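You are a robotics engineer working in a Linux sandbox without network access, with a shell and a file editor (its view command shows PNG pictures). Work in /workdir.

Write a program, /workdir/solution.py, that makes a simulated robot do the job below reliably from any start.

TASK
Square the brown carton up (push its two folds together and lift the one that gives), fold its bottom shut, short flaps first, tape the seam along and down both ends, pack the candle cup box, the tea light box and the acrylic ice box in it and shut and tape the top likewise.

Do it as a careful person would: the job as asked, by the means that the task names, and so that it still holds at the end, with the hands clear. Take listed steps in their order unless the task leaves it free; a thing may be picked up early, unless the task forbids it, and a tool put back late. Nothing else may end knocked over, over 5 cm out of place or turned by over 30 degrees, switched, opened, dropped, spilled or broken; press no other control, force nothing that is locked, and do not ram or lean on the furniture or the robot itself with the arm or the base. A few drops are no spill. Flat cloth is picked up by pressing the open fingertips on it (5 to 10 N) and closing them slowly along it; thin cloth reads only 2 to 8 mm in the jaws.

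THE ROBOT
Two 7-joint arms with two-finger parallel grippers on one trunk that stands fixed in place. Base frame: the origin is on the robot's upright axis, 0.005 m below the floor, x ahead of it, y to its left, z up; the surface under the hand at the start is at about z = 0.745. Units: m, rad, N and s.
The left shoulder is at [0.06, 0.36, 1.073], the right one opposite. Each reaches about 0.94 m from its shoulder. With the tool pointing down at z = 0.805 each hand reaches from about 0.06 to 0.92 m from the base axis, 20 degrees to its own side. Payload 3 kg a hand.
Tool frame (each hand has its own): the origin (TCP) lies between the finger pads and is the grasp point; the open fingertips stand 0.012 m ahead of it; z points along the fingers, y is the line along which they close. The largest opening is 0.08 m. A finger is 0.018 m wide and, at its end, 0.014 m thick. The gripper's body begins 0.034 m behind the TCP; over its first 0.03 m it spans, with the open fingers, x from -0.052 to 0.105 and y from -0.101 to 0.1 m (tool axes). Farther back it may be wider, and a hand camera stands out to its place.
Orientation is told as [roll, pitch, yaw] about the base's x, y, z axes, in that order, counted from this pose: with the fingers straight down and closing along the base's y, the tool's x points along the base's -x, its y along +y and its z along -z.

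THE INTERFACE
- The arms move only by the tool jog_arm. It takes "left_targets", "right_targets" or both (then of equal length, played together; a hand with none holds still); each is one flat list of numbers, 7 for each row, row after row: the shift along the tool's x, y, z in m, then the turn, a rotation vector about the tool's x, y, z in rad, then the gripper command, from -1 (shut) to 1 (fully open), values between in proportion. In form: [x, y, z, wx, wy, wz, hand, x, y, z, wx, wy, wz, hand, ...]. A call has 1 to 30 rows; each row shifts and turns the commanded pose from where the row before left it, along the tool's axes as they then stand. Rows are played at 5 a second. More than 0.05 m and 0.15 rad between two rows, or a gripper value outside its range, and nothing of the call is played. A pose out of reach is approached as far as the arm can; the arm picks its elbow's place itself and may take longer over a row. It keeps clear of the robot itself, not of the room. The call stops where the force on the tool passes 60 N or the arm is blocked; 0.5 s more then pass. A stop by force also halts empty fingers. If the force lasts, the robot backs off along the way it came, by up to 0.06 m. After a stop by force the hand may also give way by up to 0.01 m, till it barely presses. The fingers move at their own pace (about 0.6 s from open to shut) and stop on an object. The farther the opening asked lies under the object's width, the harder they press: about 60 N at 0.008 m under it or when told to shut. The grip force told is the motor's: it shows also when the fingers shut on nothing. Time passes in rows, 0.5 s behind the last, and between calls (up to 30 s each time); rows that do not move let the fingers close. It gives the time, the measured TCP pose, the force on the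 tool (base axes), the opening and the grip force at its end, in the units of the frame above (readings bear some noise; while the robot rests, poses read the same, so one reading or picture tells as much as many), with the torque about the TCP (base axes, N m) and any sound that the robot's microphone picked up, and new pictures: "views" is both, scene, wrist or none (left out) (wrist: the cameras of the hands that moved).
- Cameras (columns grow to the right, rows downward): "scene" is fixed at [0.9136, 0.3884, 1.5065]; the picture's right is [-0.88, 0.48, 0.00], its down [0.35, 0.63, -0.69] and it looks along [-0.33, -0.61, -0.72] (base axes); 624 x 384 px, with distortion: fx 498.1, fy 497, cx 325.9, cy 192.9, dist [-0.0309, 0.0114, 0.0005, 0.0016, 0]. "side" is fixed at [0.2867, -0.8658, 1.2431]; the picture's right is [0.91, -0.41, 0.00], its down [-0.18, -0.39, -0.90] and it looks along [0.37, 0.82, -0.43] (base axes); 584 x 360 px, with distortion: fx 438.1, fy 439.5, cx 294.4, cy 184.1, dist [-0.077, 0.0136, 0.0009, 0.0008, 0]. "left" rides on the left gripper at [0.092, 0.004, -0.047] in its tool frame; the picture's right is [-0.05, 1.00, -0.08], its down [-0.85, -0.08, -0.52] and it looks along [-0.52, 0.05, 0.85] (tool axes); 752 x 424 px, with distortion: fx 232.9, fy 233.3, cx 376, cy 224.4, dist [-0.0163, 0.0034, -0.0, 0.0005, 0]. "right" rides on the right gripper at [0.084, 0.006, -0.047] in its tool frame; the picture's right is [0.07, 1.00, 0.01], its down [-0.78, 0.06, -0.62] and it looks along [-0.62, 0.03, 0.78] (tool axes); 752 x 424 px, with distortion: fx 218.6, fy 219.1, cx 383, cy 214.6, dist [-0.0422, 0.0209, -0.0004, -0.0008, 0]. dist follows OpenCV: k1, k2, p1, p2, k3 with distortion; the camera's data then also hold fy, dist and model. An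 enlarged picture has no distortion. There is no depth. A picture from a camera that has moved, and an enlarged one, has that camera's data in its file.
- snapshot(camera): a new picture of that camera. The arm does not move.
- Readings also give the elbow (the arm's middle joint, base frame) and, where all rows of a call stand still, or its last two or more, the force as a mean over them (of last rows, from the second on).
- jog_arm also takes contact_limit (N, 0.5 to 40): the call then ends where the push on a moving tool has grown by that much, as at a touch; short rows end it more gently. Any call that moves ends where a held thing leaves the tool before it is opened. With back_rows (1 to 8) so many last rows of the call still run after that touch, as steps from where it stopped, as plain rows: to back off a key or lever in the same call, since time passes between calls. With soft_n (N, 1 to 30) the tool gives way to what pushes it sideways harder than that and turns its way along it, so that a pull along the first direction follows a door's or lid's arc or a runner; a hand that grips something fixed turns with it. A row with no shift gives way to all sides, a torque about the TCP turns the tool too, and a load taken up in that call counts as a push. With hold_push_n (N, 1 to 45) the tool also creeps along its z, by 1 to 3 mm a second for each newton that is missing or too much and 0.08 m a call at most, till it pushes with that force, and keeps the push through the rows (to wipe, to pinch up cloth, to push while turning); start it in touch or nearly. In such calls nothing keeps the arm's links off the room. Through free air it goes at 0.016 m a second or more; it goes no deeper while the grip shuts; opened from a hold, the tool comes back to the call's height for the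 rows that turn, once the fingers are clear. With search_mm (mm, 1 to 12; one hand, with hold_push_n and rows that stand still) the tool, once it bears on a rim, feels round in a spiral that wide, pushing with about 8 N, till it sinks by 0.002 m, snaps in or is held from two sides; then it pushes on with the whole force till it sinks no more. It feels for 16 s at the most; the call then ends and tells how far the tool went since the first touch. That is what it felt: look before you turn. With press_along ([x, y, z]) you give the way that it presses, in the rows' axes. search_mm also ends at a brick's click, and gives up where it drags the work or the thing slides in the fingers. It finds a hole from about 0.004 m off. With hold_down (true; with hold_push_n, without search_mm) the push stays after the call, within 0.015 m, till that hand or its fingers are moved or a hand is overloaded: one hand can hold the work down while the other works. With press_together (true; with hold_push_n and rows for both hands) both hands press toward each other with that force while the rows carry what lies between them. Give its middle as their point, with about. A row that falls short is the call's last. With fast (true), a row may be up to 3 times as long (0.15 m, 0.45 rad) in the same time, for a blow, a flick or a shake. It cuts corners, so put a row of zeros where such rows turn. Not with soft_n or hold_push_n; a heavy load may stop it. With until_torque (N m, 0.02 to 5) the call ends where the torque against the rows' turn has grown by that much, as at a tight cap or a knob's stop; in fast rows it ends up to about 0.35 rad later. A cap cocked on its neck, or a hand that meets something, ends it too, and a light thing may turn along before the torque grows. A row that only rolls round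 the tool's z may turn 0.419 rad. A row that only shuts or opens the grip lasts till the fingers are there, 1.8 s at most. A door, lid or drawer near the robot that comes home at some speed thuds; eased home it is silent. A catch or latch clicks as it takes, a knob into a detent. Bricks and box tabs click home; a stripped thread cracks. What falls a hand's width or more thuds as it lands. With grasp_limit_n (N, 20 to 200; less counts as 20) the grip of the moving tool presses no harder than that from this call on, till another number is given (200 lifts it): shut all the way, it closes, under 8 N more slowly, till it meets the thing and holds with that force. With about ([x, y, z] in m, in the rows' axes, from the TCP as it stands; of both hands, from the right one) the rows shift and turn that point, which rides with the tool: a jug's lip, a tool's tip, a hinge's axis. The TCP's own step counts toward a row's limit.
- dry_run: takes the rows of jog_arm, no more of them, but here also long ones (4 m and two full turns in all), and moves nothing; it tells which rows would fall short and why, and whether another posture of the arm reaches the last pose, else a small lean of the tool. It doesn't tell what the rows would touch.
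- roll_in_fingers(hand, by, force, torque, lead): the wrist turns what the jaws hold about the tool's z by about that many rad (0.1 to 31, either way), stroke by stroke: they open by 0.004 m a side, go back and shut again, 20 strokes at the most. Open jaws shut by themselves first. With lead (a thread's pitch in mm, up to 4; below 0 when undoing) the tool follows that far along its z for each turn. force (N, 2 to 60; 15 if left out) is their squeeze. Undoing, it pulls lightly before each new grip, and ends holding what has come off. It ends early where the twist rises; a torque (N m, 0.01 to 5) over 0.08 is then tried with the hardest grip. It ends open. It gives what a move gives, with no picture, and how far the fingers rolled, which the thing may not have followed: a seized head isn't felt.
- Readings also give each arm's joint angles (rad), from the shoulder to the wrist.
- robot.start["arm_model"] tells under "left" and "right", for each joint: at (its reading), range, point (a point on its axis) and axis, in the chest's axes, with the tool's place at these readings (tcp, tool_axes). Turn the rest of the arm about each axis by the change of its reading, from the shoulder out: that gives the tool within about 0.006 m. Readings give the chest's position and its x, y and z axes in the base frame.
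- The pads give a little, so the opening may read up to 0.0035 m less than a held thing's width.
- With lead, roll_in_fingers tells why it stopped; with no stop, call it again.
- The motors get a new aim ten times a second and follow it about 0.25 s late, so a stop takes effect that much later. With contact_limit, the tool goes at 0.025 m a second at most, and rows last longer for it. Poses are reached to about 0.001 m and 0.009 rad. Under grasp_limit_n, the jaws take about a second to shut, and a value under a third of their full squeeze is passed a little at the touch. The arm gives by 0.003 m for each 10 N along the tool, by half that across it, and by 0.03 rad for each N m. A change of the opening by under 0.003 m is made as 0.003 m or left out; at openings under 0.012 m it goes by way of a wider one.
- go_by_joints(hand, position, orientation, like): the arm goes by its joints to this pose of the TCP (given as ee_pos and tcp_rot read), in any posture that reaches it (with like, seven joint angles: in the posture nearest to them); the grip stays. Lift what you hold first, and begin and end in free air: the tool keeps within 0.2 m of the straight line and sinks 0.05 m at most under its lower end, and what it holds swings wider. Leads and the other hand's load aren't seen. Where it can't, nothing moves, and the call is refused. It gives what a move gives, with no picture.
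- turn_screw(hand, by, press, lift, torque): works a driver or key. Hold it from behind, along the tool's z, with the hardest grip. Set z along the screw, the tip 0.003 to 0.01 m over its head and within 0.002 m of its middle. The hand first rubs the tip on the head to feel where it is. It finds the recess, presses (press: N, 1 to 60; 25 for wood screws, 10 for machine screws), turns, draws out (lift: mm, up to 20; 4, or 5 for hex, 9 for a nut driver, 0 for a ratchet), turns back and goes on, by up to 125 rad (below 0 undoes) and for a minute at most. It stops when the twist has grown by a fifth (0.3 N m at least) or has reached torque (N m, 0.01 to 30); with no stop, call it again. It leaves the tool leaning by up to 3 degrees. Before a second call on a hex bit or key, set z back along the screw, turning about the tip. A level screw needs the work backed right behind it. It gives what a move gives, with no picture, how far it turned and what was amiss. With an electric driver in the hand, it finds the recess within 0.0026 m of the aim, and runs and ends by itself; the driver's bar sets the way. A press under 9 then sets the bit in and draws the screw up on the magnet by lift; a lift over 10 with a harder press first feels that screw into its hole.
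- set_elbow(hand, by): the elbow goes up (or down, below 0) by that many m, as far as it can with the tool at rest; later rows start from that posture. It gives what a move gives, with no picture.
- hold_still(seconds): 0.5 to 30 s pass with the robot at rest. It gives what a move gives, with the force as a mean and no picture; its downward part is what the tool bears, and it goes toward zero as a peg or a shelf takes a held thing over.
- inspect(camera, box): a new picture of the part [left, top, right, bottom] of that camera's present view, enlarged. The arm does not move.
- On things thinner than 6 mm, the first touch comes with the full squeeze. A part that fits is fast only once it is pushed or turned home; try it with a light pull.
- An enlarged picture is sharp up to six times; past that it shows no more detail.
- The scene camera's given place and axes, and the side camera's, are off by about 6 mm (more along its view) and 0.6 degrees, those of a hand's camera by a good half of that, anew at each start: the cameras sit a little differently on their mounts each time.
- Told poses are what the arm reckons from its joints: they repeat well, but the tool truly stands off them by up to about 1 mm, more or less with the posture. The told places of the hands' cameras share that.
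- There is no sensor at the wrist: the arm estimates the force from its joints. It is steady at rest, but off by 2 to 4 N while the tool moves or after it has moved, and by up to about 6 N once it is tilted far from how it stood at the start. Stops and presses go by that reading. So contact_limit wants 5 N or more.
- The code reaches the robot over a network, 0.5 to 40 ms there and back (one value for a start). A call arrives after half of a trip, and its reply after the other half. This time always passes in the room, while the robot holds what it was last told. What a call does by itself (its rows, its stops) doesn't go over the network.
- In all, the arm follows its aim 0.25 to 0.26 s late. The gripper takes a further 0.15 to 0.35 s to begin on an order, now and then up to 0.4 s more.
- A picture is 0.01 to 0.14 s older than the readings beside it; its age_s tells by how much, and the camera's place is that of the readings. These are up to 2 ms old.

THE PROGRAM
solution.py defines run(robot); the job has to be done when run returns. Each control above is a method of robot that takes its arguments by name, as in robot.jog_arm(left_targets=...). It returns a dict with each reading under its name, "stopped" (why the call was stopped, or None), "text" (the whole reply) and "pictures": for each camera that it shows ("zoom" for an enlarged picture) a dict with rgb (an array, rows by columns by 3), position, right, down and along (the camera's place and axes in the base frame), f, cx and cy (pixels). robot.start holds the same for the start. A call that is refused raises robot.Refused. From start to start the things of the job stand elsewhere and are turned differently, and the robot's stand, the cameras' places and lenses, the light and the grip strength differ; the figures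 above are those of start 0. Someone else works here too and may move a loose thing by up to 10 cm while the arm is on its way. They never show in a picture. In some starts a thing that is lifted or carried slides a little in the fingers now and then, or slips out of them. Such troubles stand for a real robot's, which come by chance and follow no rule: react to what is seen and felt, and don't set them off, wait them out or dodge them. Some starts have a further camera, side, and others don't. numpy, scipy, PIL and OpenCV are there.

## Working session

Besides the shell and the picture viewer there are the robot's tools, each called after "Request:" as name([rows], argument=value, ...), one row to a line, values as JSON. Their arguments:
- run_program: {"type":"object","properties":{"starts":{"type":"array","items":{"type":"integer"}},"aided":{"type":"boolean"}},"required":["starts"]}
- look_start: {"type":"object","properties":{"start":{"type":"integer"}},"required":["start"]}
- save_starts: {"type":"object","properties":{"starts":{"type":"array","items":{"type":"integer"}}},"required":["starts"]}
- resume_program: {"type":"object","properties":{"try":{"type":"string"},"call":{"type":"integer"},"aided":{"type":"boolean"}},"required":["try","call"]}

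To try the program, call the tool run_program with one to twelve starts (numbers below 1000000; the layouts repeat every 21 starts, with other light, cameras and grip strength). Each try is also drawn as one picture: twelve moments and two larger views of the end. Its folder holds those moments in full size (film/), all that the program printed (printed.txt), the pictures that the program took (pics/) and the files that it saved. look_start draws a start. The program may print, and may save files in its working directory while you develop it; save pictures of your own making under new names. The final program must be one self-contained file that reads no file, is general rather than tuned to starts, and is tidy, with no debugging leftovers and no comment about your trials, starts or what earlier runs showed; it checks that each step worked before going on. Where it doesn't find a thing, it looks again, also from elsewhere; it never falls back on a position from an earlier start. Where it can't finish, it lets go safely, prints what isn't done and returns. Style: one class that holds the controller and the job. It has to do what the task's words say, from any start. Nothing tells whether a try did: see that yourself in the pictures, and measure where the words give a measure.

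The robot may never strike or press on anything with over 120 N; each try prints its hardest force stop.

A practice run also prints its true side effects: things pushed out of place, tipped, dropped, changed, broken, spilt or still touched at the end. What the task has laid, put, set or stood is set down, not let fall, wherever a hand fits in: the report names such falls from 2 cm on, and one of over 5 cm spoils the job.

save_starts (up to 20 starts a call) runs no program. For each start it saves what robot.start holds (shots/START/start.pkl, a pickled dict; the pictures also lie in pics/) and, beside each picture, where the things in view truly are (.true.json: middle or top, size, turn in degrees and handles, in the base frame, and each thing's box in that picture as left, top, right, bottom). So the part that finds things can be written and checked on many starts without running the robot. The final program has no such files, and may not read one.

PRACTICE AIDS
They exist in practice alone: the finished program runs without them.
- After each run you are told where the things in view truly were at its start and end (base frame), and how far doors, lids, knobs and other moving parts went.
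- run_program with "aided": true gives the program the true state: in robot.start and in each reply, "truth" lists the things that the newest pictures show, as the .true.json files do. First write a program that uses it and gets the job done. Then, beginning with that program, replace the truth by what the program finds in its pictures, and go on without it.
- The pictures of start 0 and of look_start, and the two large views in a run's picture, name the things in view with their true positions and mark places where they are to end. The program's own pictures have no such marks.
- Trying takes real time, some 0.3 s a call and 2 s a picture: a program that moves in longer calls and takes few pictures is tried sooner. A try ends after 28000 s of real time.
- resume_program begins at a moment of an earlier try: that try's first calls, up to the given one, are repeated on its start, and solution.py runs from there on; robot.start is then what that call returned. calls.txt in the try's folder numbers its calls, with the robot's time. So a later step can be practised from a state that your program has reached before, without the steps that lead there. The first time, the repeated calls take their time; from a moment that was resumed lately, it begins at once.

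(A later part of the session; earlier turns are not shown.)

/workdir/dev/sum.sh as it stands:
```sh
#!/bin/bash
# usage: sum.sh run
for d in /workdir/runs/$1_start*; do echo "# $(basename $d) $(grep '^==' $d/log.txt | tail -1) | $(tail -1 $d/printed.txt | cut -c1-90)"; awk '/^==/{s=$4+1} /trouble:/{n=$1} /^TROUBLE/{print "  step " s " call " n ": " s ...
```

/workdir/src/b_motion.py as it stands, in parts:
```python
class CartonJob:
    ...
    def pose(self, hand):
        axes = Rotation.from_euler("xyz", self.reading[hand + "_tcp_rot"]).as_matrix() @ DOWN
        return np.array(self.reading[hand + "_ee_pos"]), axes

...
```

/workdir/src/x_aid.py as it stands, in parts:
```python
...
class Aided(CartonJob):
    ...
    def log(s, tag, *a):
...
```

Request:
run_program(starts=[1,4,10,13], aided=true)

```text
start 1: the program ran to its end; ended at 319 s after 132 calls; force stops 0; side effects: none; picture: runs/065_start1/film.png
truly, at the start (base frame, m): brown carton middle [0.579, -0.194, 0.749], turned -60.0 degrees; candle cup box middle [0.466, -0.067, 0.769], turned 30.0 degrees; brown carton inside top [0.54, -0.216, 0.819], turned -60.0 degrees; tea light box middle [0.59, 0.057, 0.767], turned 138.0 degrees; acrylic ice box middle [0.683, -0.035, 0.768], turned 132.0 degrees; brown carton back bottom flap middle [0.574, -0.353, 0.758], turned to 0.0 degrees (shut 90.0, open 0.0); brown carton right bottom flap middle [0.591, -0.375, 0.752], turned to -0.0 degrees (shut 90.0, open 0.0); brown carton front bottom flap middle [0.505, -0.237, 0.749], turned to 0.0 degrees (shut 90.0, open 0.0); brown carton back wall middle [0.647, -0.31, 0.758], turned to 178.0 degrees (shut 90.0, open 0.0); brown carton right wall middle [0.661, -0.334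, 0.752], turned to 2.0 degrees (shut 90.0, open 0.0); brown carton left bottom flap middle [0.495, -0.211, 0.756], turned to 0.0 degrees (shut 90.0, open 0.0); brown carton left wall middle [0.565, -0.17, 0.756], turned to 2.0 degrees (shut 90.0, open 0.0); brown carton left top flap middle [0.635, -0.129, 0.756], turned to 0.0 degrees (shut 90.0, open 0.0); brown carton back top flap middle [0.72, -0.267, 0.758], turned to 0.0 degrees (shut 90.0, open 0.0); brown carton right top flap middle [0.731, -0.293, 0.752], turned to -0.0 degrees (shut 90.0, open 0.0); brown carton front top flap middle [0.652, -0.151, 0.749], turned to 0.0 degrees (shut 90.0, open 0.0)
truly, at the end (base frame, m): brown carton middle [0.583, -0.118, 0.749], turned -63.0 degrees; candle cup box middle [0.767, 0.189, 0.769], turned 31.0 degrees; brown carton inside top [0.544, -0.139, 0.819], turned -63.0 degrees; tea light box middle [0.816, -0.153, 0.767], turned 138.0 degrees; acrylic ice box middle [0.788, 0.02, 0.768], turned -160.0 degrees; brown carton back bottom flap middle [0.556, -0.251, 0.838], turned to -0.1 degrees (shut 90.0, open 0.0); brown carton back wall middle [0.631, -0.212, 0.838], turned to 141.3 degrees (shut 90.0, open 0.0); brown carton left bottom flap middle [0.491, -0.117, 0.795], turned to 0.0 degrees (shut 90.0, open 0.0); brown carton right bottom flap middle [0.579, -0.288, 0.792], turned to -0.0 degrees (shut 90.0, open 0.0); brown carton left wall middle [0.563, -0.079, 0.795], turned to 38.7 degrees (shut 90.0, open 0.0); brown carton back top flap middle [0.707, -0.173, 0.838], turned to 0.0 degrees (shut 90.0, open 0.0); brown carton right wall middle [0.651, -0.251, 0.792], turned to 38.7 degrees (shut 90.0, open 0.0); brown carton front bottom flap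 middle [0.508, -0.157, 0.749], turned to 0.2 degrees (shut 90.0, open 0.0); brown carton left top flap middle [0.636, -0.042, 0.795], turned to 0.0 degrees (shut 90.0, open 0.0); brown carton right top flap middle [0.724, -0.213, 0.792], turned to -0.0 degrees (shut 90.0, open 0.0); brown carton front top flap middle [0.659, -0.079, 0.75], turned to 0.9 degrees (shut 90.0, open 0.0)
truly, parts that move: brown carton back bottom flap turns from 90 (shut) to 0 (open) degrees: 0 at the start, -0.1 to 0 on the way, -0.1 at the end; brown carton right bottom flap turns from 90 (shut) to 0 (open) degrees: -0 at the start, -0 to -0 on the way, -0 at the end; brown carton front bottom flap turns from 90 (shut) to 0 (open) degrees: 0 at the start, 0 to 0.2 on the way, 0.2 at the end; brown carton back wall turns from 90 (shut) to 0 (open) degrees: 178 at the start, 92.8 to 178 on the way, 141.3 at the end; brown carton right wall turns from 90 (shut) to 0 (open) degrees: 2 at the start, 2 to 87.2 on the way, 38.7 at the end; brown carton left bottom flap turns from 90 (shut) to 0 (open) degrees: 0 at the start, 0 to 0 on the way, 0 at the end; brown carton left wall turns from 90 (shut) to 0 (open) degrees: 2 at the start, 2 to 87.2 on the way, 38.7 at the end; brown carton left top flap turns from 90 (shut) to 0 (open) degrees: 0 at the start, 0 to 0 on the way, 0 at the end
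Stopped (a pose was out of reach). Not done: squaring the carton up, and all that follows it.

start 4: the program ran to its end; ended at 303 s after 137 calls; force stops 0; side effects: none; picture: runs/065_start4/film.png
truly, at the start (base frame, m): brown carton middle [0.67, -0.178, 0.747], turned -64.0 degrees; candle cup box middle [0.432, 0.028, 0.766], turned 99.0 degrees; brown carton inside top [0.63, -0.197, 0.816], turned -64.0 degrees; tea light box middle [0.557, 0.047, 0.764], turned -57.0 degrees; acrylic ice box middle [0.694, 0.132, 0.765], turned -83.0 degrees; brown carton back bottom flap middle [0.653, -0.336, 0.755], turned to 0.0 degrees (shut 90.0, open 0.0); brown carton front bottom flap middle [0.594, -0.215, 0.747], turned to 0.0 degrees (shut 90.0, open 0.0); brown carton right bottom flap middle [0.669, -0.359, 0.749], turned to -0.0 degrees (shut 90.0, open 0.0); brown carton left bottom flap middle [0.585, -0.189, 0.753], turned to 0.0 degrees (shut 90.0, open 0.0); brown carton back wall middle [0.73, -0.299, 0.755], turned to 178.0 degrees (shut 90.0, open 0.0); brown carton right wall middle [0.742, -0.324, 0.749], turned to 2.0 degrees (shut 90.0, open 0.0); brown carton left wall middle [0.658, -0.153, 0.753], turned to 2.0 degrees (shut 90.0, open 0.0); brown carton back top flap middle [0.806, -0.261, 0.755], turned to 0.0 degrees (shut 90.0, open 0.0); brown carton right top flap middle [0.815, -0.288, 0.749], turned to -0.0 degrees (shut 90.0, open 0.0); brown carton left top flap middle [0.731, -0.117, 0.753], turned to 0.0 degrees (shut 90.0, open 0.0); brown carton front top flap middle [0.747, -0.14, 0.747], turned to 0.0 degrees (shut 90.0, open 0.0)
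truly, at the end (base frame, m): brown carton middle [0.675, -0.137, 0.747], turned -80.0 degrees; candle cup box middle [0.82, 0.284, 0.766], turned 129.0 degrees; brown carton inside top [0.631, -0.145, 0.816], turned -80.0 degrees; tea light box middle [0.407, 0.006, 0.764], turned -87.0 degrees; acrylic ice box middle [0.662, 0.188, 0.765], turned -80.0 degrees; brown carton back bottom flap middle [0.611, -0.262, 0.826], turned to 0.1 degrees (shut 90.0, open 0.0); brown carton right bottom flap middle [0.622, -0.301, 0.785], turned to 0.0 degrees (shut 90.0, open 0.0); brown carton back wall middle [0.695, -0.247, 0.826], turned to 145.9 degrees (shut 90.0, open 0.0); brown carton right wall middle [0.702, -0.287, 0.785], turned to 34.1 degrees (shut 90.0, open 0.0)
truly, parts that move: brown carton back bottom flap turns from 90 (shut) to 0 (open) degrees: 0 at the start, 0 to 0.1 on the way, 0.1 at the end; brown carton front bottom flap turns from 90 (shut) to 0 (open) degrees: 0 at the start, 0 to 0.1 on the way, 0.1 at the end; brown carton right bottom flap turns from 90 (shut) to 0 (open) degrees: -0 at the start, -0 to -0 on the way, 0 at the end; brown carton left bottom flap turns from 90 (shut) to 0 (open) degrees: 0 at the start, 0 to 0 on the way, 0 at the end; brown carton back wall turns from 90 (shut) to 0 (open) degrees: 178 at the start, 92.3 to 178 on the way, 145.9 at the end; brown carton right wall turns from 90 (shut) to 0 (open) degrees: 2 at the start, 2 to 87.7 on the way, 34.1 at the end; brown carton left wall turns from 90 (shut) to 0 (open) degrees: 2 at the start, 2 to 87.7 on the way, 34.1 at the end; brown carton back top flap turns from 90 (shut) to 0 (open) degrees: 0 at the start, 0 to 0 on the way, 0 at the end
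Stopped (a pose was out of reach). Not done: squaring the carton up, and all that follows it.

start 10: the program ran to its end; ended at 691 s after 306 calls; force stops 1, the hardest at 71 N; side effects: none; picture: runs/065_start10/film.png
truly, at the start (base frame, m): brown carton middle [0.656, 0.088, 0.733], turned 64.0 degrees; candle cup box middle [0.524, 0.375, 0.752], turned -117.0 degrees; brown carton inside top [0.696, 0.068, 0.802], turned 64.0 degrees; tea light box middle [0.417, 0.244, 0.75], turned -151.0 degrees; acrylic ice box middle [0.386, 0.137, 0.751], turned -33.0 degrees; brown carton back top flap middle [0.639, 0.247, 0.742], turned to 0.0 degrees (shut 90.0, open 0.0); brown carton back wall middle [0.716, 0.209, 0.742], turned to 178.0 degrees (shut 90.0, open 0.0); brown carton left wall middle [0.644, 0.063, 0.739], turned to 2.0 degrees (shut 90.0, open 0.0); brown carton left top flap middle [0.571, 0.099, 0.739], turned to 0.0 degrees (shut 90.0, open 0.0); brown carton left bottom flap middle [0.717, 0.027, 0.739], turned to 0.0 degrees (shut 90.0, open 0.0); brown carton front top flap middle [0.58, 0.125, 0.733], turned to 0.0 degrees (shut 90.0, open 0.0); brown carton front bottom flap middle [0.733, 0.05, 0.733], turned to 0.0 degrees (shut 90.0, open 0.0); brown carton right bottom flap middle [0.801, 0.198, 0.735], turned to -0.0 degrees (shut 90.0, open 0.0); leaflet middle [0.924, 0.389, 0.864], turned -19.0 degrees; brown carton back bottom flap middle [0.792, 0.172, 0.742], turned to 0.0 degrees (shut 90.0, open 0.0)
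truly, at the end (base frame, m): brown carton middle [0.526, 0.073, 0.85], turned 11.0 degrees; candle cup box middle [0.586, 0.511, 0.752], turned -117.0 degrees; brown carton inside top [0.514, 0.142, 0.895], turned 11.0 degrees; tea light box middle [0.644, 0.425, 0.75], turned -120.0 degrees; acrylic ice box middle [0.327, 0.152, 0.751], turned -123.0 degrees; brown carton back bottom flap middle [0.514, 0.177, 0.901], turned to 90.3 degrees (shut 90.0, open 0.0); brown carton back wall middle [0.507, 0.211, 0.85], turned to 92.8 degrees (shut 90.0, open 0.0); brown carton left bottom flap middle [0.456, 0.129, 0.897], turned to 90.0 degrees (shut 90.0, open 0.0); brown carton right bottom flap middle [0.578, 0.155, 0.897], turned to 90.0 degrees (shut 90.0, open 0.0); brown carton front bottom flap middle [0.52, 0.107, 0.901], turned to 90.3 degrees (shut 90.0, open 0.0); brown carton left wall middle [0.421, 0.125, 0.85], turned to 87.2 degrees (shut 90.0, open 0.0); brown carton right wall middle [0.612, 0.16, 0.85], turned to 87.2 degrees (shut 90.0, open 0.0); brown carton left top flap middle [0.421, 0.125, 0.769], turned to -0.7 degrees (shut 90.0, open 0.0); brown carton right top flap middle [0.612, 0.16, 0.769], turned to 0.0 degrees (shut 90.0, open 0.0); brown carton front top flap middle [0.526, 0.074, 0.765], turned to 1.2 degrees (shut 90.0, open 0.0)
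truly, parts that move: brown carton back top flap turns from 90 (shut) to 0 (open) degrees: 0 at the start, -2.1 to 2.3 on the way, 0.9 at the end; brown carton back wall turns from 90 (shut) to 0 (open) degrees: 178 at the start, 45.2 to 178 on the way, 92.8 at the end; brown carton left wall turns from 90 (shut) to 0 (open) degrees: 2 at the start, 2 to 134.8 on the way, 87.2 at the end; brown carton left top flap turns from 90 (shut) to 0 (open) degrees: 0 at the start, -0.8 to 0 on the way, -0.7 at the end; brown carton left bottom flap turns from 90 (shut) to 0 (open) degrees: 0 at the start, -23.8 to 120.2 on the way, 90 at the end; brown carton front top flap turns from 90 (shut) to 0 (open) degrees: 0 at the start, 0 to 2.4 on the way, 1.2 at the end; brown carton front bottom flap turns from 90 (shut) to 0 (open) degrees: 0 at the start, 0 to 90.3 on the way, 90.3 at the end; brown carton right bottom flap turns from 90 (shut) to 0 (open) degrees: -0 at the start, -24 to 124.4 on the way, 90 at the end
Stopped (the carton has been moved). Not done: turning the carton over, and all that follows it.

start 13: the program ran to its end; ended at 317 s after 139 calls; force stops 0; side effects: none; picture: runs/065_start13/film.png
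truly, at the start (base frame, m): brown carton middle [0.564, -0.093, 0.742], turned -14.0 degrees; candle cup box middle [0.702, 0.075, 0.762], turned 83.0 degrees; brown carton inside top [0.553, -0.136, 0.812], turned -14.0 degrees; tea light box middle [0.631, 0.121, 0.76], turned -104.0 degrees; acrylic ice box middle [0.488, 0.17, 0.761], turned 55.0 degrees; red tape gun middle [0.541, -0.353, 0.77], turned 57.0 degrees; brown carton left bottom flap middle [0.517, -0.165, 0.749], turned to 0.0 degrees (shut 90.0, open 0.0); brown carton front bottom flap middle [0.543, -0.175, 0.742], turned to 0.0 degrees (shut 90.0, open 0.0); brown carton back bottom flap middle [0.674, -0.209, 0.751], turned to 0.0 degrees (shut 90.0, open 0.0); brown carton left wall middle [0.537, -0.086, 0.749], turned to 2.0 degrees (shut 90.0, open 0.0); brown carton back wall middle [0.695, -0.126, 0.751], turned to 178.0 degrees (shut 90.0, open 0.0); brown carton front top flap middle [0.585, -0.01, 0.742], turned to 0.0 degrees (shut 90.0, open 0.0); brown carton left top flap middle [0.557, -0.007, 0.749], turned to 0.0 degrees (shut 90.0, open 0.0); brown carton back top flap middle [0.716, -0.044, 0.751], turned to 0.0 degrees (shut 90.0, open 0.0)
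truly, at the end (base frame, m): brown carton middle [0.599, 0.135, 0.742], turned -46.0 degrees; candle cup box middle [0.732, -0.483, 0.762], turned 83.0 degrees; brown carton inside top [0.567, 0.105, 0.812], turned -46.0 degrees; tea light box middle [0.811, 0.152, 0.76], turned -44.0 degrees; acrylic ice box middle [0.383, -0.28, 0.761], turned -35.0 degrees; brown carton left wall middle [0.571, 0.166, 0.786], turned to 36.3 degrees (shut 90.0, open 0.0); brown carton left top flap middle [0.629, 0.221, 0.786], turned to 0.0 degrees (shut 90.0, open 0.0); red tape gun middle [0.541, -0.353, 0.77], turned 57.0 degrees; brown carton left bottom flap middle [0.512, 0.11, 0.786], turned to 0.0 degrees (shut 90.0, open 0.0); brown carton front top flap middle [0.661, 0.194, 0.743], turned to 0.3 degrees (shut 90.0, open 0.0); brown carton back wall middle [0.674, 0.057, 0.826], turned to 143.7 degrees (shut 90.0, open 0.0); brown carton front bottom flap middle [0.538, 0.077, 0.743], turned to 0.3 degrees (shut 90.0, open 0.0); brown carton back top flap middle [0.736, 0.115, 0.826], turned to 0.3 degrees (shut 90.0, open 0.0); brown carton back bottom flap middle [0.612, -0.002, 0.826], turned to -0.3 degrees (shut 90.0, open 0.0)
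truly, parts that move: brown carton left bottom flap turns from 90 (shut) to 0 (open) degrees: 0 at the start, 0 to 0 on the way, 0 at the end; brown carton front bottom flap turns from 90 (shut) to 0 (open) degrees: 0 at the start, 0 to 0.3 on the way, 0.3 at the end; brown carton back bottom flap turns from 90 (shut) to 0 (open) degrees: 0 at the start, -0.4 to 0 on the way, -0.3 at the end; brown carton left wall turns from 90 (shut) to 0 (open) degrees: 2 at the start, 2 to 85.7 on the way, 36.3 at the end; brown carton back wall turns from 90 (shut) to 0 (open) degrees: 178 at the start, 94.3 to 178 on the way, 143.7 at the end; brown carton front top flap turns from 90 (shut) to 0 (open) degrees: 0 at the start, 0 to 0.3 on the way, 0.3 at the end; brown carton left top flap turns from 90 (shut) to 0 (open) degrees: 0 at the start, 0 to 0 on the way, 0 at the end; brown carton back top flap turns from 90 (shut) to 0 (open) degrees: 0 at the start, 0 to 0.3 on the way, 0.3 at the end
Stopped (a flap is not in the fingers). Not done: squaring the carton up, and all that follows it.
```

```bash
cd /workdir; dev/sum.sh 065
```

```text
# 065_start1 == 102 step 4 open_up t=251 | Stopped (a pose was out of reach). Not done: squaring the carton up, and all that follows 
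  step 2 call 63: follow < travel < set_down < clear_away < make_room < make_room_to_open stopped in row 23 (left hand): the held thing left the tool; the commanded pose is now the measured one
  step 5 call 110: shut_on_flaps < stand_up a flap is not in the fingers
  step 5 call 120: follow < travel < approach < stand_up a pose was out of reach
  step 5 call 130: follow < travel < approach < stand_up a pose was out of reach
# 065_start10 == 280 step 11 tape t=636 | Stopped (the carton has been moved). Not done: turning the carton over, and all that follo
  step 9 call 175: follow < move < fold_long_flaps stopped in row 23 (left hand): the force on the tool passed its limit at 71 N (the readings are from after the stop); the commanded pose is now the measured one
  step 12 call 284: approach < turn_over the carton has been moved
  step 12 call 293: approach < turn_over the carton has been moved
  step 12 call 302: approach < turn_over the carton has been moved
# 065_start13 == 104 step 4 open_up t=252 | Stopped (a flap is not in the fingers). Not done: squaring the carton up, and all that fol
  step 5 call 111: shut_on_flaps < stand_up a flap is not in the fingers
  step 5 call 123: shut_on_flaps < stand_up a flap is not in the fingers
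  step 5 call 135: shut_on_flaps < stand_up a flap is not in the fingers
# 065_start4 == 112 step 4 open_up t=253 | Stopped (a pose was out of reach). Not done: squaring the carton up, and all that follows 
  step 2 call 59: check_load < take < clear_away < make_room < make_room_to_open the acrylic ice box is not in the fingers
  step 5 call 116: follow < travel < approach < stand_up a pose was out of reach
  step 5 call 125: follow < travel < approach < stand_up a pose was out of reach
  step 5 call 134: follow < travel < approach < stand_up a pose was out of reach
```

```bash
cd /workdir && cat > dev/lg.sh <<'EOF'
#!/bin/bash
# usage: lg.sh run_startN from to [width]
awk -v a=$2 -v b=$3 '{n=$1; if(n=="==")n=$2; gsub(/[][]/,"",n)} n+0>=a && n+0<=b' /workdir/runs/$1/log.txt | sed 's/; the commanded pose.*//; s/, approached as far as the arm can//; s/ (1 is at the shoulder)//g; s/  */ /g; s/ T \[.*//' | cut -c1-${4:-220}
EOF
chmod +x dev/lg.sh; dev/lg.sh 065_start1 103 120; echo; dev/lg.sh 065_start4 50 66; dev/lg.sh 065_start4 113 116; echo; dev/lg.sh 065_start13 104 111; echo; dev/lg.sh 065_start10 160 176;  dev/lg.sh 065_start10 280 284
```

```text
105 approach: carton off [-1. -1. 0.] yaw -0.0 ang 34.3 | there off [-1. -2. 0.] yaw 0.1 ang 32.6 | gain -0.05 support 0.52
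110 trouble: L[ 0. -0.8 -2.4] R[-0.3 0.6 0. ] | th 38.7 mid [ 0.607 -0.165 0.794] yaw -62.8
116 found: carton off [-1. -0. 0.] yaw -0.1 ang 38.9 support 0.52
 [118] ['left hand out of reach: row 14 (row 14: the arm would meet the other arm; short by 0.017 m and 0.035 rad)'] [ 0.7 0.6 0.6 1.3 -1. 1.4 0.4]
120 trouble: L[1.3 1. 0.9] R[-1.4 1.1 0.5] | th 38.7 mid [ 0.607 -0.165 0.794] yaw -62.8

50 found: acrylic ice box off [-1. 1. 0.] yaw -0.1 support 0.88
52 approach: acrylic ice box off [-1. 1. 0.] yaw -0.1 | there off [ 0. -1. 0.] yaw -0.3 | gain 0.00 support 0.84
59 trouble: L[-0.8 -0.9 0.3] R[1.7 1.4 0.3] | th 2.0 mid [ 0.7 -0.238 0.751] yaw -63.8
64 found: carton off [-2. 0. -0.] yaw -0.0 ang 2.0 support 0.49
64 work: [ 0.576 -0.016 0. ] {True: 0, False: -90} [0.17 0.01]
 [114] ['left hand out of reach: row 17 (row 17: the arm would meet the other arm; short by 0.006 m and 0.017 rad)'] [ 0.7 0.8 0.6 1.2 -1.2 1.3 0.1]
116 trouble: L[-1.2 -1.9 0.3] R[ 1.8 0.8 -1.4] | th 34.1 mid [ 0.685 -0.192 0.787] yaw -79.8

104 found: carton off [ 1. 3. -0.] yaw 0.1 ang 37.7 support 0.49
== 104 step 4 open_up t=252
106 approach: carton off [ 0. 3. -0.] yaw 0.2 ang 37.7 | there off [ 1. -4. -0.] yaw -0.0 ang 35.7 | gain -0.03 support 0.48
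111 trouble: L[ 1.4 -2.1 2.7] R[-0.1 0.5 -0.8] | th 37.3 mid [0.609 0.073 0.785] yaw -50.4

165 found: carton off [-0. -0. -0.] yaw -0.4 ang 87.5 support 0.48
165 carton: off [-0. -0. -0.] yaw -0.4 ang 87.5 folds [70. -1. 67. 0.] || th 87.2 lb=67 rb=70 mid [0.512 0.16 0.85 ] yaw 10.6
== 165 step 8 swivel t=382
168 approach: carton off [-0. -0. -0.] yaw -0.4 ang 87.5 | there off [-0. 0. -0.] yaw -0.2 ang 87.1 | gain 0.01 support 0.55
171 approach: carton off [2. 1. 0.] yaw 0.7 ang 87.5 | there off [ 0. -0. 0.] yaw 0.4 ang 86.0 | gain 0.03 support 0.29
 [173] ['stopped in row 23 (left hand): the force on the tool passed its limit at 71 N (the readings are from after the stop)
175 trouble: L[-0.7 -2.4 0.3] R[ 0.5 -2. 3.2] | th 87.6 bb=48 lb=101 rb=103 mid [0.515 0.147 0.85 ] yaw 9.3
280 found: carton off [1. 0. 0.] yaw -0.1 ang 87.2 support 0.46
280 carton: off [1. 0. 0.] yaw -0.1 ang 87.2 folds [90. 90. 90. 90.] || th 87.2 bb=90 fb=90 lb=90 rb=90 mid [0.517 0.142 0.85 ] yaw 10.5
== 280 step 11 tape t=636
282 approach: carton off [ 1. 0. -0.] yaw -0.1 ang 87.2 | there off [ -0. -10. -0.] yaw 3.2 ang 92.2 | gain -0.05 support 0.24
284 trouble: L[ 0.1 -1.5 -0.6] R[ 0.9 -0.9 0.2] | th 87.2 bb=90 fb=90 lb=90 rb=90 mid [0.517 0.142 0.85 ] yaw 10.5
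```

```bash
cd /workdir && wc -l src/*.py && cat dev/mk.sh && cat src/a_head.py src/a_poses.py
```

```text
  182 src/a_head.py
  336 src/a_image.py
  153 src/a_poses.py
  120 src/b_motion.py
  115 src/c_look.py
  111 src/d_plan.py
  129 src/e_handle.py
   69 src/f_open.py
  125 src/g_flaps.py
  102 src/h_tape.py
   61 src/j_job.py
  112 src/x_aid.py
 1615 total
#!/bin/bash
# usage: mk.sh test.py [run call]
cd /workdir; cat src/[a-w]_*.py src/x_aid.py "$1" > solution.py
if [ -n "$2" ]; then python3 -c "
import sys,zlib,base64,glob
f=glob.glob('runs/$2/**/state_$3.pkl',recursive=True)[0]
print('BASE=$3;STATE=%r'%base64.b64encode(zlib.compress(open(f,'rb').read())))" >> solution.py; else echo "BASE=0;STATE=None" >> solution.py; fi
python3 -m py_compile solution.py
"""Erects a flat carton, tapes its bottom, packs three boxes into it and tapes its top."""
from itertools import islice
from types import SimpleNamespace

import cv2
import numpy as np
from scipy.optimize import minimize
from scipy.spatial.transform import Rotation

X, Y, UP = np.eye(3)
DOWN = np.diag([-1.0, 1.0, -1.0])
HANDS = ("left", "right")
SIDE = {"left": 1.0, "right": -1.0}
OTHER = {"left": "right", "right": "left"}
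OPEN, SHUT = 1.0, -1.0
ARM, TABLE = 0.715, 0.743
REST = [0.0, -0.3, 0.0, 2.4, 0.0, 1.0, 0.0]
# Where the left hand looks round from: x, y, z, turn inward and tilt. The right hand mirrors it.
SURVEY = ((0.48, 0.2, 1.16, 0, -12), (0.72, 0.25, 1.1, 0, 0), (0.6, 0.17, 1.13, 85, -8), (0.6, 0.14, 1.13, 165, -15))

# The carton, in metres: wall lengths, hinge heights over its middle, flaps.
LENGTH, WIDTH, BOARD = 0.19, 0.135, 0.0035
LONG_HINGE, SHORT_HINGE, FLAP = 0.0503, 0.046, 0.0675
TO_FLAP_TIPS, TO_SHUT_FACE = 0.119, 0.0538
FLAT = 2.0
# Opening it: the angle between its walls, how far the hands press past the folds, and the lean of each hand.
OPENING = ((FLAT, -0.02, 10, 20), (FLAT, 0, 10, 20), (FLAT, 0.018, 10, 20), (6, 0.018, 10, 20), (15, 0.012, 10, 20),
           (30, 0.007, 10, 20), (45, 0.005, 12, 25), (60, 0.001, 25, 30), (72, 0.001, 31, 30), (83, 0.001, 31, 30))
# Pushing a flap: its fold, how far from its hinge it is touched, and the hand's lean.
UNDER = (-62, 0.052, 62)
# The roller's outermost places: along the seam, over the carton's middle, and the slope of the gun.
TAPE_CORNERS = ((0.14, 0.1, 10), (0.14, 0.007, 10), (-0.085, 0.062, -45), (-0.12, 0.064, -65), (-0.11, 0.005, -65))

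BOXES = {
    "candle cup box": (0.115, 0.052, 0.042),
    "tea light box": (0.12, 0.042, 0.038),
    "acrylic ice box": (0.075, 0.05, 0.04),
}
SOFT = "candle cup box"
# The leans along a box with which a hand may grip it.
PITCHES = (0, -22, 22)

# Colours, as Lab's a and b over its lightness.
TINTS = {"candle cup box": (0.0, 0.0), "tea light box": (-0.26, -0.14), "acrylic ice box": (0.33, -0.39),
         "tape gun": (0.68, 0.47), "leaflet": (0.0, 0.05)}
CELL = 0.003
SETTING, SQUEEZE, ROLLING_FORCE, HANDLE = 7, 0.005, 5, 0.022

# The edges of a fingertip in the tool frame; two places on the tape gun, from where it is gripped.
FINGERTIP = np.array([[0.0065, 0, 0.012], [-0.0065, 0, 0.012], [0.009, 0, 0.0095], [-0.009, 0, 0.0095]])
ROLL_TOP = np.array([0.074, 0.0275, 0.0245])
ROLLER = np.array([0.1807, -0.0327, 0.0])


def require(condition, complaint):
    if not condition:
        raise RuntimeError(complaint)


def first(entry):
    return entry[0]


# ---------------------------------------------------------------------- geometry

def length(v):
    return np.linalg.norm(v, axis=-1)


def unit(v):
    return v / length(v)[..., None]


def cos(degrees):
    return np.cos(np.radians(degrees))


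def sin(degrees):
    return np.sin(np.radians(degrees))


def wrap(degrees, period=360):
    return (degrees + period / 2) % period - period / 2


def heading(degrees):
    return np.array([cos(degrees), sin(degrees), 0.0])


def bearing(v):
    return np.degrees(np.arctan2(v @ Y, v @ X))


def turn(axis, degrees):
    return Rotation.from_rotvec(np.radians(degrees) * np.asarray(axis, float)).as_matrix()


def frame(z, x):
    """The axes whose z is given and whose x lies nearest to the given one."""
    z = unit(z)
    x = unit(x - z * (x @ z))
    return np.column_stack([x, np.cross(z, x), z])


def slant(out, degrees):
    """The upright, leant toward `out`."""
    return UP * cos(degrees) + out * sin(degrees)


def lean(out, degrees):
    """A tool that points down, its wrist and its camera leant toward `out`."""
    return frame(-slant(out, degrees), slant(out, degrees + 90))


def touching(point, normal, axes):
    """The tool position at which the fingertips touch a plane at `point`."""
    tip = axes[:, 2] * 0.012
    return point - tip + normal * (tip @ normal - min(FINGERTIP @ axes.T @ normal))


def jaws(opening):
    return float(np.clip(opening / 0.04 - 1, -1, 1))


def back_from(pose, distance):
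    return (pose[0] - pose[1][:, 2] * distance, *pose[1:])


def raised(pose, height):
    return (pose[0] + UP * height, *pose[1:])


# ---------------------------------------------------------------------- the arms

def shoulder(hand):
    return np.array([0.06, 0.36 * SIDE[hand], 1.073])


def wrist(hand, position, axes):
    """Where the wrist's joint stands from the shoulder."""
    flange = position - axes[:, 2] * 0.21 - shoulder(hand)
    return flange - 0.088 * unit(flange - axes[:, 2] * (flange @ axes[:, 2:]))


def middle_roll(hand, position):
    return bearing(position - shoulder(hand)) - 45 * SIDE[hand]


def roll_of(hand, position, axes):
    """By how many degrees the tool is rolled from the middle of the wrist's range."""
    return wrap(bearing(np.cross(axes[:, 1], UP) - axes[:, 0]) - middle_roll(hand, position))


def swing_and_roll(hand, position, axes, before):
    """Splits an orientation into a tilt and a roll that stays in the wrist's range, or close to the roll before."""
    normal = np.cross(-UP, axes[:, 2])
    tilt = normal / max(np.linalg.norm(normal), 1e-9) * np.arccos(np.clip(-axes[2, 2], -1, 1))
    roll = np.radians(middle_roll(hand, position) + roll_of(hand, position, axes))
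    step = wrap(roll - before, 2 * np.pi)
    return np.r_[tilt, before + step if abs(step) < 0.4 else roll]


def strain(hand, position, axes):
    """How near a pose comes to an end of the arm's reach, of the wrist's backward bend or of its roll. 1 is the end."""
    joint = wrist(hand, position, axes)
    reach, outward = length(joint), unit(joint * [1, 1, 0])
    forearm = np.arcsin(joint @ UP / reach) - np.arccos(np.minimum((reach + 0.0476 / reach) / 0.786, 1)) - 0.21
    bend = axes[2, 2] * np.cos(forearm) - outward @ axes[:, 2] * np.sin(forearm) - (np.cross(UP, outward) @ axes[:, 2]) ** 2
    roll = abs(roll_of(hand, position, axes)) / (190 + 32 * axes[2, 2])
    return np.max([reach / ARM, 1.24 - reach / ARM, 0.78 + 0.4 * bend, 0.7 + 0.3 * roll], axis=0)


def hand_points(position, axes, grip=OPEN):
    """Points over the outside of a hand, the twelve of its fingers first."""
    fingers = [(x, side * (0.02 * (grip + 1) + y), z) for side in (-1, 1) for x in (-0.009, 0.009)
               for y, z in ((0, 0.012), (0.014, 0.012), (0.02, -0.012))]
    body = [(x, y, z) for x in (-0.045, 0.03) for y in (-0.101, -0.05, 0, 0.05, 0.101) for z in (-0.034, -0.07, -0.11)]
    camera = [(x, y, z) for x in (0.074, 0.111) for y in (-0.022, 0.022) for z in (-0.05, -0.086)]
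    arm = [(x, y, z) for x, y in ((0.06, 0), (0, 0.06), (-0.06, 0), (0, -0.06)) for z in (-0.16, -0.2, -0.24, -0.29)]
    return position[..., None, :] + np.array(fingers + body + camera + arm) @ axes.T


# ---------------------------------------------------------------------- poses of the hands

def opening(carton, angle, press, prop_lean, lift_lean):
    """Both hands at the folds of the lying carton: one props the fold on the table, the other lifts the one that gives."""
    along, edge = heading(carton.yaw), FINGERTIP[3]
    prop, lifter = HANDS if along[1] < 0 else HANDS[::-1]
    low = carton.middle - along * LENGTH / 2
    high = carton.middle + along * LENGTH / 2 + slant(along, 90 - angle) * WIDTH
    prop_axes, lift_axes = lean(-along, prop_lean), lean(along, lift_lean)
    height = 0.0155 * sin(prop_lean) + 0.0025 * cos(prop_lean) + 0.0004 - BOARD
    steep = angle > 50
    inward = press / 2 + steep * (height * cos(angle) - BOARD) / sin(angle)
    return {prop: (low + UP * height + along * inward - prop_axes @ edge, prop_axes, jaws(0.04)),
            lifter: (high - unit(high - low) * press / 2 + steep * (UP * 0.003 - along * 0.002) - lift_axes @ edge, lift_axes, jaws(0.04))}


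def raising(carton, away=0.0):
    """The ways, (hand, pose), to take the bottom flap of the lying carton's uppermost wall, or to stand `away` from it."""
    along, bottom = heading(carton.yaw), heading(carton.yaw - 90)
    hinge = carton.middle + slant(along, 90 - carton.angle) * WIDTH + bottom * (LONG_HINGE + away)
    return [(hand, (*on_flap(hinge + slant(bottom, 45) * 0.006, bottom, along * along[1] * SIDE[hand], 45), OPEN))
            for hand in HANDS]


def sides(carton, long):
    """The outward direction of the long or the short wall that faces each hand."""
    out = heading(carton.yaw + 90 + (0 if long else carton.angle))
    toward = out if long else heading(carton.yaw)
    return {hand: out * np.sign((out @ toward) * toward[1]) * SIDE[hand] for hand in HANDS}


def hinge_of(carton, out):
    """The middle of the upper hinge of the wall that faces `out`."""
    along, across = heading(carton.yaw), heading(carton.yaw + carton.angle)
    if abs(out @ along) < 0.1:
        return carton.middle + across * np.sign(out @ across) * WIDTH / 2 + UP * LONG_HINGE
    return carton.middle + along * np.sign(out @ along) * LENGTH / 2 + UP * SHORT_HINGE


def held_flaps(carton, long):
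    """For each hand its flap: the hinge, the outward direction and the side of the hand's camera."""
    return {hand: (hinge_of(carton, out), out, np.cross(UP, out) * SIDE[hand]) for hand, out in sides(carton, long).items()}


def on_flap(hinge, out, camera, splay, tilt=None):
    """A hand that holds a flap which is splayed outward by so many degrees."""
    return hinge + slant(out, splay) * 0.05, frame(-slant(out, splay if tilt is None else tilt), camera)


def bending(flaps, splay, lift):
    return {hand: raised(on_flap(*flap, splay), lift) for hand, flap in flaps.items()}


def swivelling(carton, goal, by):
    """The carton's near flap at steps along a turn and a slide to a goal."""
    out = min((heading(carton.yaw + wall + side) for wall in (0, carton.angle) for side in (90, -90)), key=first)
    flaps = []
    for step in between(carton, changed(carton, middle=goal, yaw=carton.yaw + by)):
        turned = turn(UP, step.yaw - carton.yaw) @ out
        flaps.append((hinge_of(step, turned), turned, np.cross(turned, UP)))
    return flaps


def pushing(carton, out, fold, radius, tilt):
    """A hand whose fingertips touch a flap, folded inward by `fold`, at `radius` from its hinge."""
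    axes, normal = lean(out, tilt), slant(out, 90 - fold)
    tip = min(FINGERTIP @ axes.T, key=lambda point: point @ normal)
    return hinge_of(carton, out) + slant(out, -fold) * radius + normal * BOARD - tip, axes, jaws(0.07)


def holding_shorts(carton, height):
    """The right hand with its open fingertips over both short flaps, so high over their shut place."""
    out = sides(carton, True)["right"]
    return carton.middle + out * 0.03 + UP * (SHORT_HINGE + BOARD + 0.012 + height), frame(-UP, out), OPEN


def clasping(carton, lift, turned, squeeze):
    """Both hands with their fingertips on the long walls of the carton, which is lifted and turned end over end."""
    outs, poses = sides(carton, True), {}
    for hand, out in outs.items():
        axes = turn(outs["left"], turned) @ lean(out, 77 + 26 * turned / 180)
        spot = carton.middle + UP * (lift - 0.009) + out * (WIDTH / 2 + BOARD - squeeze)
        poses[hand] = touching(spot, out, axes), axes, OPEN
    return poses


def seam(carton):
    """The direction of the seam, away from the robot."""
    return heading(wrap(carton.yaw, 180))


def rolling(carton, along, up, slope):
    """The tape gun with its roller at a place of the carton's section along the seam."""
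    ahead = seam(carton)
    axes = frame(np.cross(ahead, UP), -slant(ahead, slope))
    return changed(thing("tape gun", carton.middle + ahead * along + UP * up - axes @ ROLLER), frame=axes)


def grips(item, pitches):
    """The ways, (hand, pose), to grip the tape gun by its handle or a box across its width."""
    along = heading(item.yaw)
    if item.name == "tape gun":
        return [("right", (item.middle + UP * 0.001, frame(-UP, -along), jaws(0.055)))]
    _, width, height = item.size
    poses = [(item.middle + UP * (height / 2 - 0.015) + slant(way, pitch) * 0.012, frame(-slant(way, pitch), -way),
              jaws(width + 0.016)) for way in (along, -along) for pitch in pitches]
    return [(hand, pose) for pose in poses for hand in HANDS]


def presses(item):
    """The ways, (hand, pose), to set fingertips on a thing's top. On the tape gun it is the edge of one pad."""
    if item.name == "tape gun":
        roll = item.middle + axes_of(item) @ ROLL_TOP
        out = unit((roll - shoulder("right")) * [1, 1, 0])
        tools = [frame(-slant(out, -tilt), np.cross(out, UP)) for tilt in (20, 27, 34)]
        return [("right", (roll - out * 0.04 - axes @ [0, -0.025, 0.012], axes, jaws(0.05))) for axes in tools]
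    if item.name == "carton":
        spot, yaws, grip = item.middle + heading(item.yaw) * 0.05 + UP * 0.008, range(0, 360, 45), OPEN
    else:
        spot, yaws, grip = item.middle + UP * item.size[2] / 2, (90, 270), jaws(item.size[0] - 0.045)
    return [(hand, (spot + UP * 0.012, frame(-UP, heading(item.yaw + yaw)), grip)) for yaw in yaws for hand in HANDS]


def carried(pose, item, goal):
    """Where a hand's pose on a thing comes to when the thing is brought to a goal."""
    spin = axes_of(goal) @ axes_of(item).T
    return (goal.middle + spin @ (pose[0] - item.middle), spin @ pose[1], *pose[2:])


def room(hand, pose, blocks):
    """How much a pose has to spare, in the arm's reach and round the hand."""
    return np.minimum(ARM * (1 - strain(hand, *pose[:2])), clearance(hand_points(*pose), blocks))


def most_room(ways, shifts, blocks):
    """The room that the best of the ways has, for each shift of these."""
    return np.max([room(hand, (pose[0] + shifts, *pose[1:]), blocks) for hand, pose in ways], axis=0)


def reach_to_spare(stages, shifts):
    """How much reach the arms have to spare through all stages, for each shift of these."""
    return ARM * (1 - np.max([strain(hand, pose[0] + shifts, pose[1]) for stage in stages for hand, pose in stage.items()], axis=0))


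def taken_up(stages, items):
    """Points, about a centimetre apart, over the hands at all stages and over the things."""
    points = np.concatenate([hand_points(*pose) for stage in stages for pose in stage.values()] + [*map(outline, items)])
    return points[np.unique(np.round(points / 0.01), axis=0, return_index=True)[1]]


def risk(*margins):
    """Grows steeply as any of the margins shrinks, and passes 1 before one is used up."""
    return sum(np.exp(-margin / 0.012) for margin in margins)
```

```bash
cd /workdir && cat src/b_motion.py
```

```text
class CartonJob:
    """Drives the two arms through the whole job."""

    def __init__(self, robot):
        self.robot = robot
        self.reading = robot.start
        self.aim = {hand: self.pose(hand) for hand in HANDS}
        self.grip = {hand: OPEN for hand in HANDS}
        self.wound = {hand: 0.0 for hand in HANDS}
        self.mounts = {hand: SimpleNamespace(error=np.zeros(6)) for hand in HANDS}
        self.table, self.table_edges = TABLE, []
        self.carton = self.gun = self.leaflet = None
        self.boxes = []
        self.work = self.gun_home = self.load = self.roller = None
        self.holding_down = False

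    # ------------------------------------------------------------------ moving

    def pose(self, hand):
        axes = Rotation.from_euler("xyz", self.reading[hand + "_tcp_rot"]).as_matrix() @ DOWN
        return np.array(self.reading[hand + "_ee_pos"]), axes

    def force(self, hand):
        return np.array(self.reading[hand + "_ft_force"])

    def gap(self, hand):
        return self.reading[hand + "_finger_gap"]

    def rows(self, goals, speed, spin):
        """Divides the ways through the goals, (position, axes, grip) for each hand, into rows."""
        now = {hand: (*self.aim[hand], self.grip[hand]) for hand in goals}
        rows = {hand: [] for hand in goals}
        for stage in zip(*goals.values()):
            legs, count = {}, 1
            for hand, goal in zip(goals, stage):
                start = now[hand]
                goal = tuple(goal) + (None,) * (3 - len(goal))
                end = now[hand] = tuple(a if b is None else b for a, b in zip(start, goal))
                first = swing_and_roll(hand, *start[:2], self.wound[hand])
                last = swing_and_roll(hand, *end[:2], first[3])
                self.wound[hand] = last[3]
                angle = np.linalg.norm((last - first)[:3]) + abs(last[3] - first[3])
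                count = max(count, int(np.ceil(max(np.linalg.norm(end[0] - start[0]) / speed, angle / spin) / 0.2)))
                legs[hand] = start[0], end[0], first, last, end[2]
            for hand, (here, there, first, last, grip) in legs.items():
                for share in np.arange(1, count + 1) / count:
                    angles = first + (last - first) * share
                    axes = Rotation.from_rotvec(angles[:3]) * Rotation.from_rotvec(UP * angles[3])
                    rows[hand].append((here + (there - here) * share, axes.as_matrix() @ DOWN, grip))
        return rows

    def targets(self, hand, rows):
        position, axes = self.aim[hand]
        numbers = []
        for there, to_axes, grip in rows:
            numbers += [*axes.T @ (there - position), *Rotation.from_matrix(axes.T @ to_axes).as_rotvec(), grip]
            position, axes = there, to_axes
        return [float(number) for number in numbers]

    def follow(self, goals, speed=0.22, spin=0.7, **options):
        """Moves the hands through their goals. Returns False where a touch ended the move."""
        rows = self.rows(goals, speed, spin)
        for first in range(0, len(next(iter(rows.values()))), 30):
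            part = {hand: rows[hand][first:first + 30] for hand in rows}
            targets = {hand + "_targets": self.targets(hand, part[hand]) for hand in part}
            self.reading = self.robot.jog_arm(**targets, **options)
            stopped, short = self.reading["stopped"], "out of reach" in self.reading["text"]
            for hand in part:
                self.aim[hand] = self.pose(hand) if stopped or short else part[hand][-1][:2]
                self.grip[hand] = part[hand][-1][2]
            if stopped and "contact_limit" in options:
                return False
            require(not stopped and not short, stopped or "a pose was out of reach")
        return True

    def move(self, *stages, **options):
        """Moves the hands together through stages, each a goal for every hand."""
        return self.follow({hand: [stage[hand] for stage in stages] for hand in stages[0]}, **options)

    def shift(self, hands, by, **options):
        return self.move({hand: (self.aim[hand][0] + by,) for hand in hands}, **options)

    def withdraw(self, hands, distance, speed=0.1):
        self.move({hand: back_from(self.aim[hand], distance) for hand in hands}, speed=speed)

    def settle(self, hands=HANDS, grip=None, **options):
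        """Lets the hands rest, so that their forces read true, and sets their fingers."""
        self.follow({hand: [(None, None, grip)] * 3 for hand in hands}, **options)

    def wait(self, seconds):
        self.reading = self.robot.hold_still(seconds=seconds)

    def above(self, hand, position, axes):
        """A place over all things on the table, as nearly above a pose as the arm reaches."""
        position = np.r_[position[:2], max(position[2], self.table + 0.32)]
        while np.linalg.norm(wrist(hand, position, axes)) > 0.97 * ARM:
            position = position + unit((shoulder(hand) - position) * [1, 1, 0]) * 0.005
        return position

    def travel(self, goals):
        """Goes up, over and down to goals in free air. What the hands then lack is made up in the next move."""
        self.follow({hand: [(self.above(hand, *self.aim[hand]),), (self.above(hand, *goal[:2]), *goal[1:]), goal, goal]
                     for hand, goal in goals.items()})
        self.aim.update({hand: self.pose(hand) for hand in goals})

    def home(self, *hands):
        """Brings hands aside, and unwinds an arm whose shoulder has twisted on the way."""
        goals = {hand: (np.array([0.47, 0.4 * SIDE[hand] - 0.08, self.table + 0.33]), DOWN) for hand in hands}
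        if any(np.linalg.norm(self.aim[hand][0] - goals[hand][0]) > 0.02 for hand in hands):
            self.travel(goals)
        for hand in hands:
            if abs(self.reading[hand + "_joint angles"][2]) > 0.6:
                self.reading = self.robot.go_by_joints(hand=hand, position=self.aim[hand][0].tolist(),
                                                       orientation=[0, 0, 0], like=REST)
                self.aim[hand] = self.pose(hand)

    def make_way(self, hand):
        if not self.holding_down:
            self.home(OTHER[hand])
```

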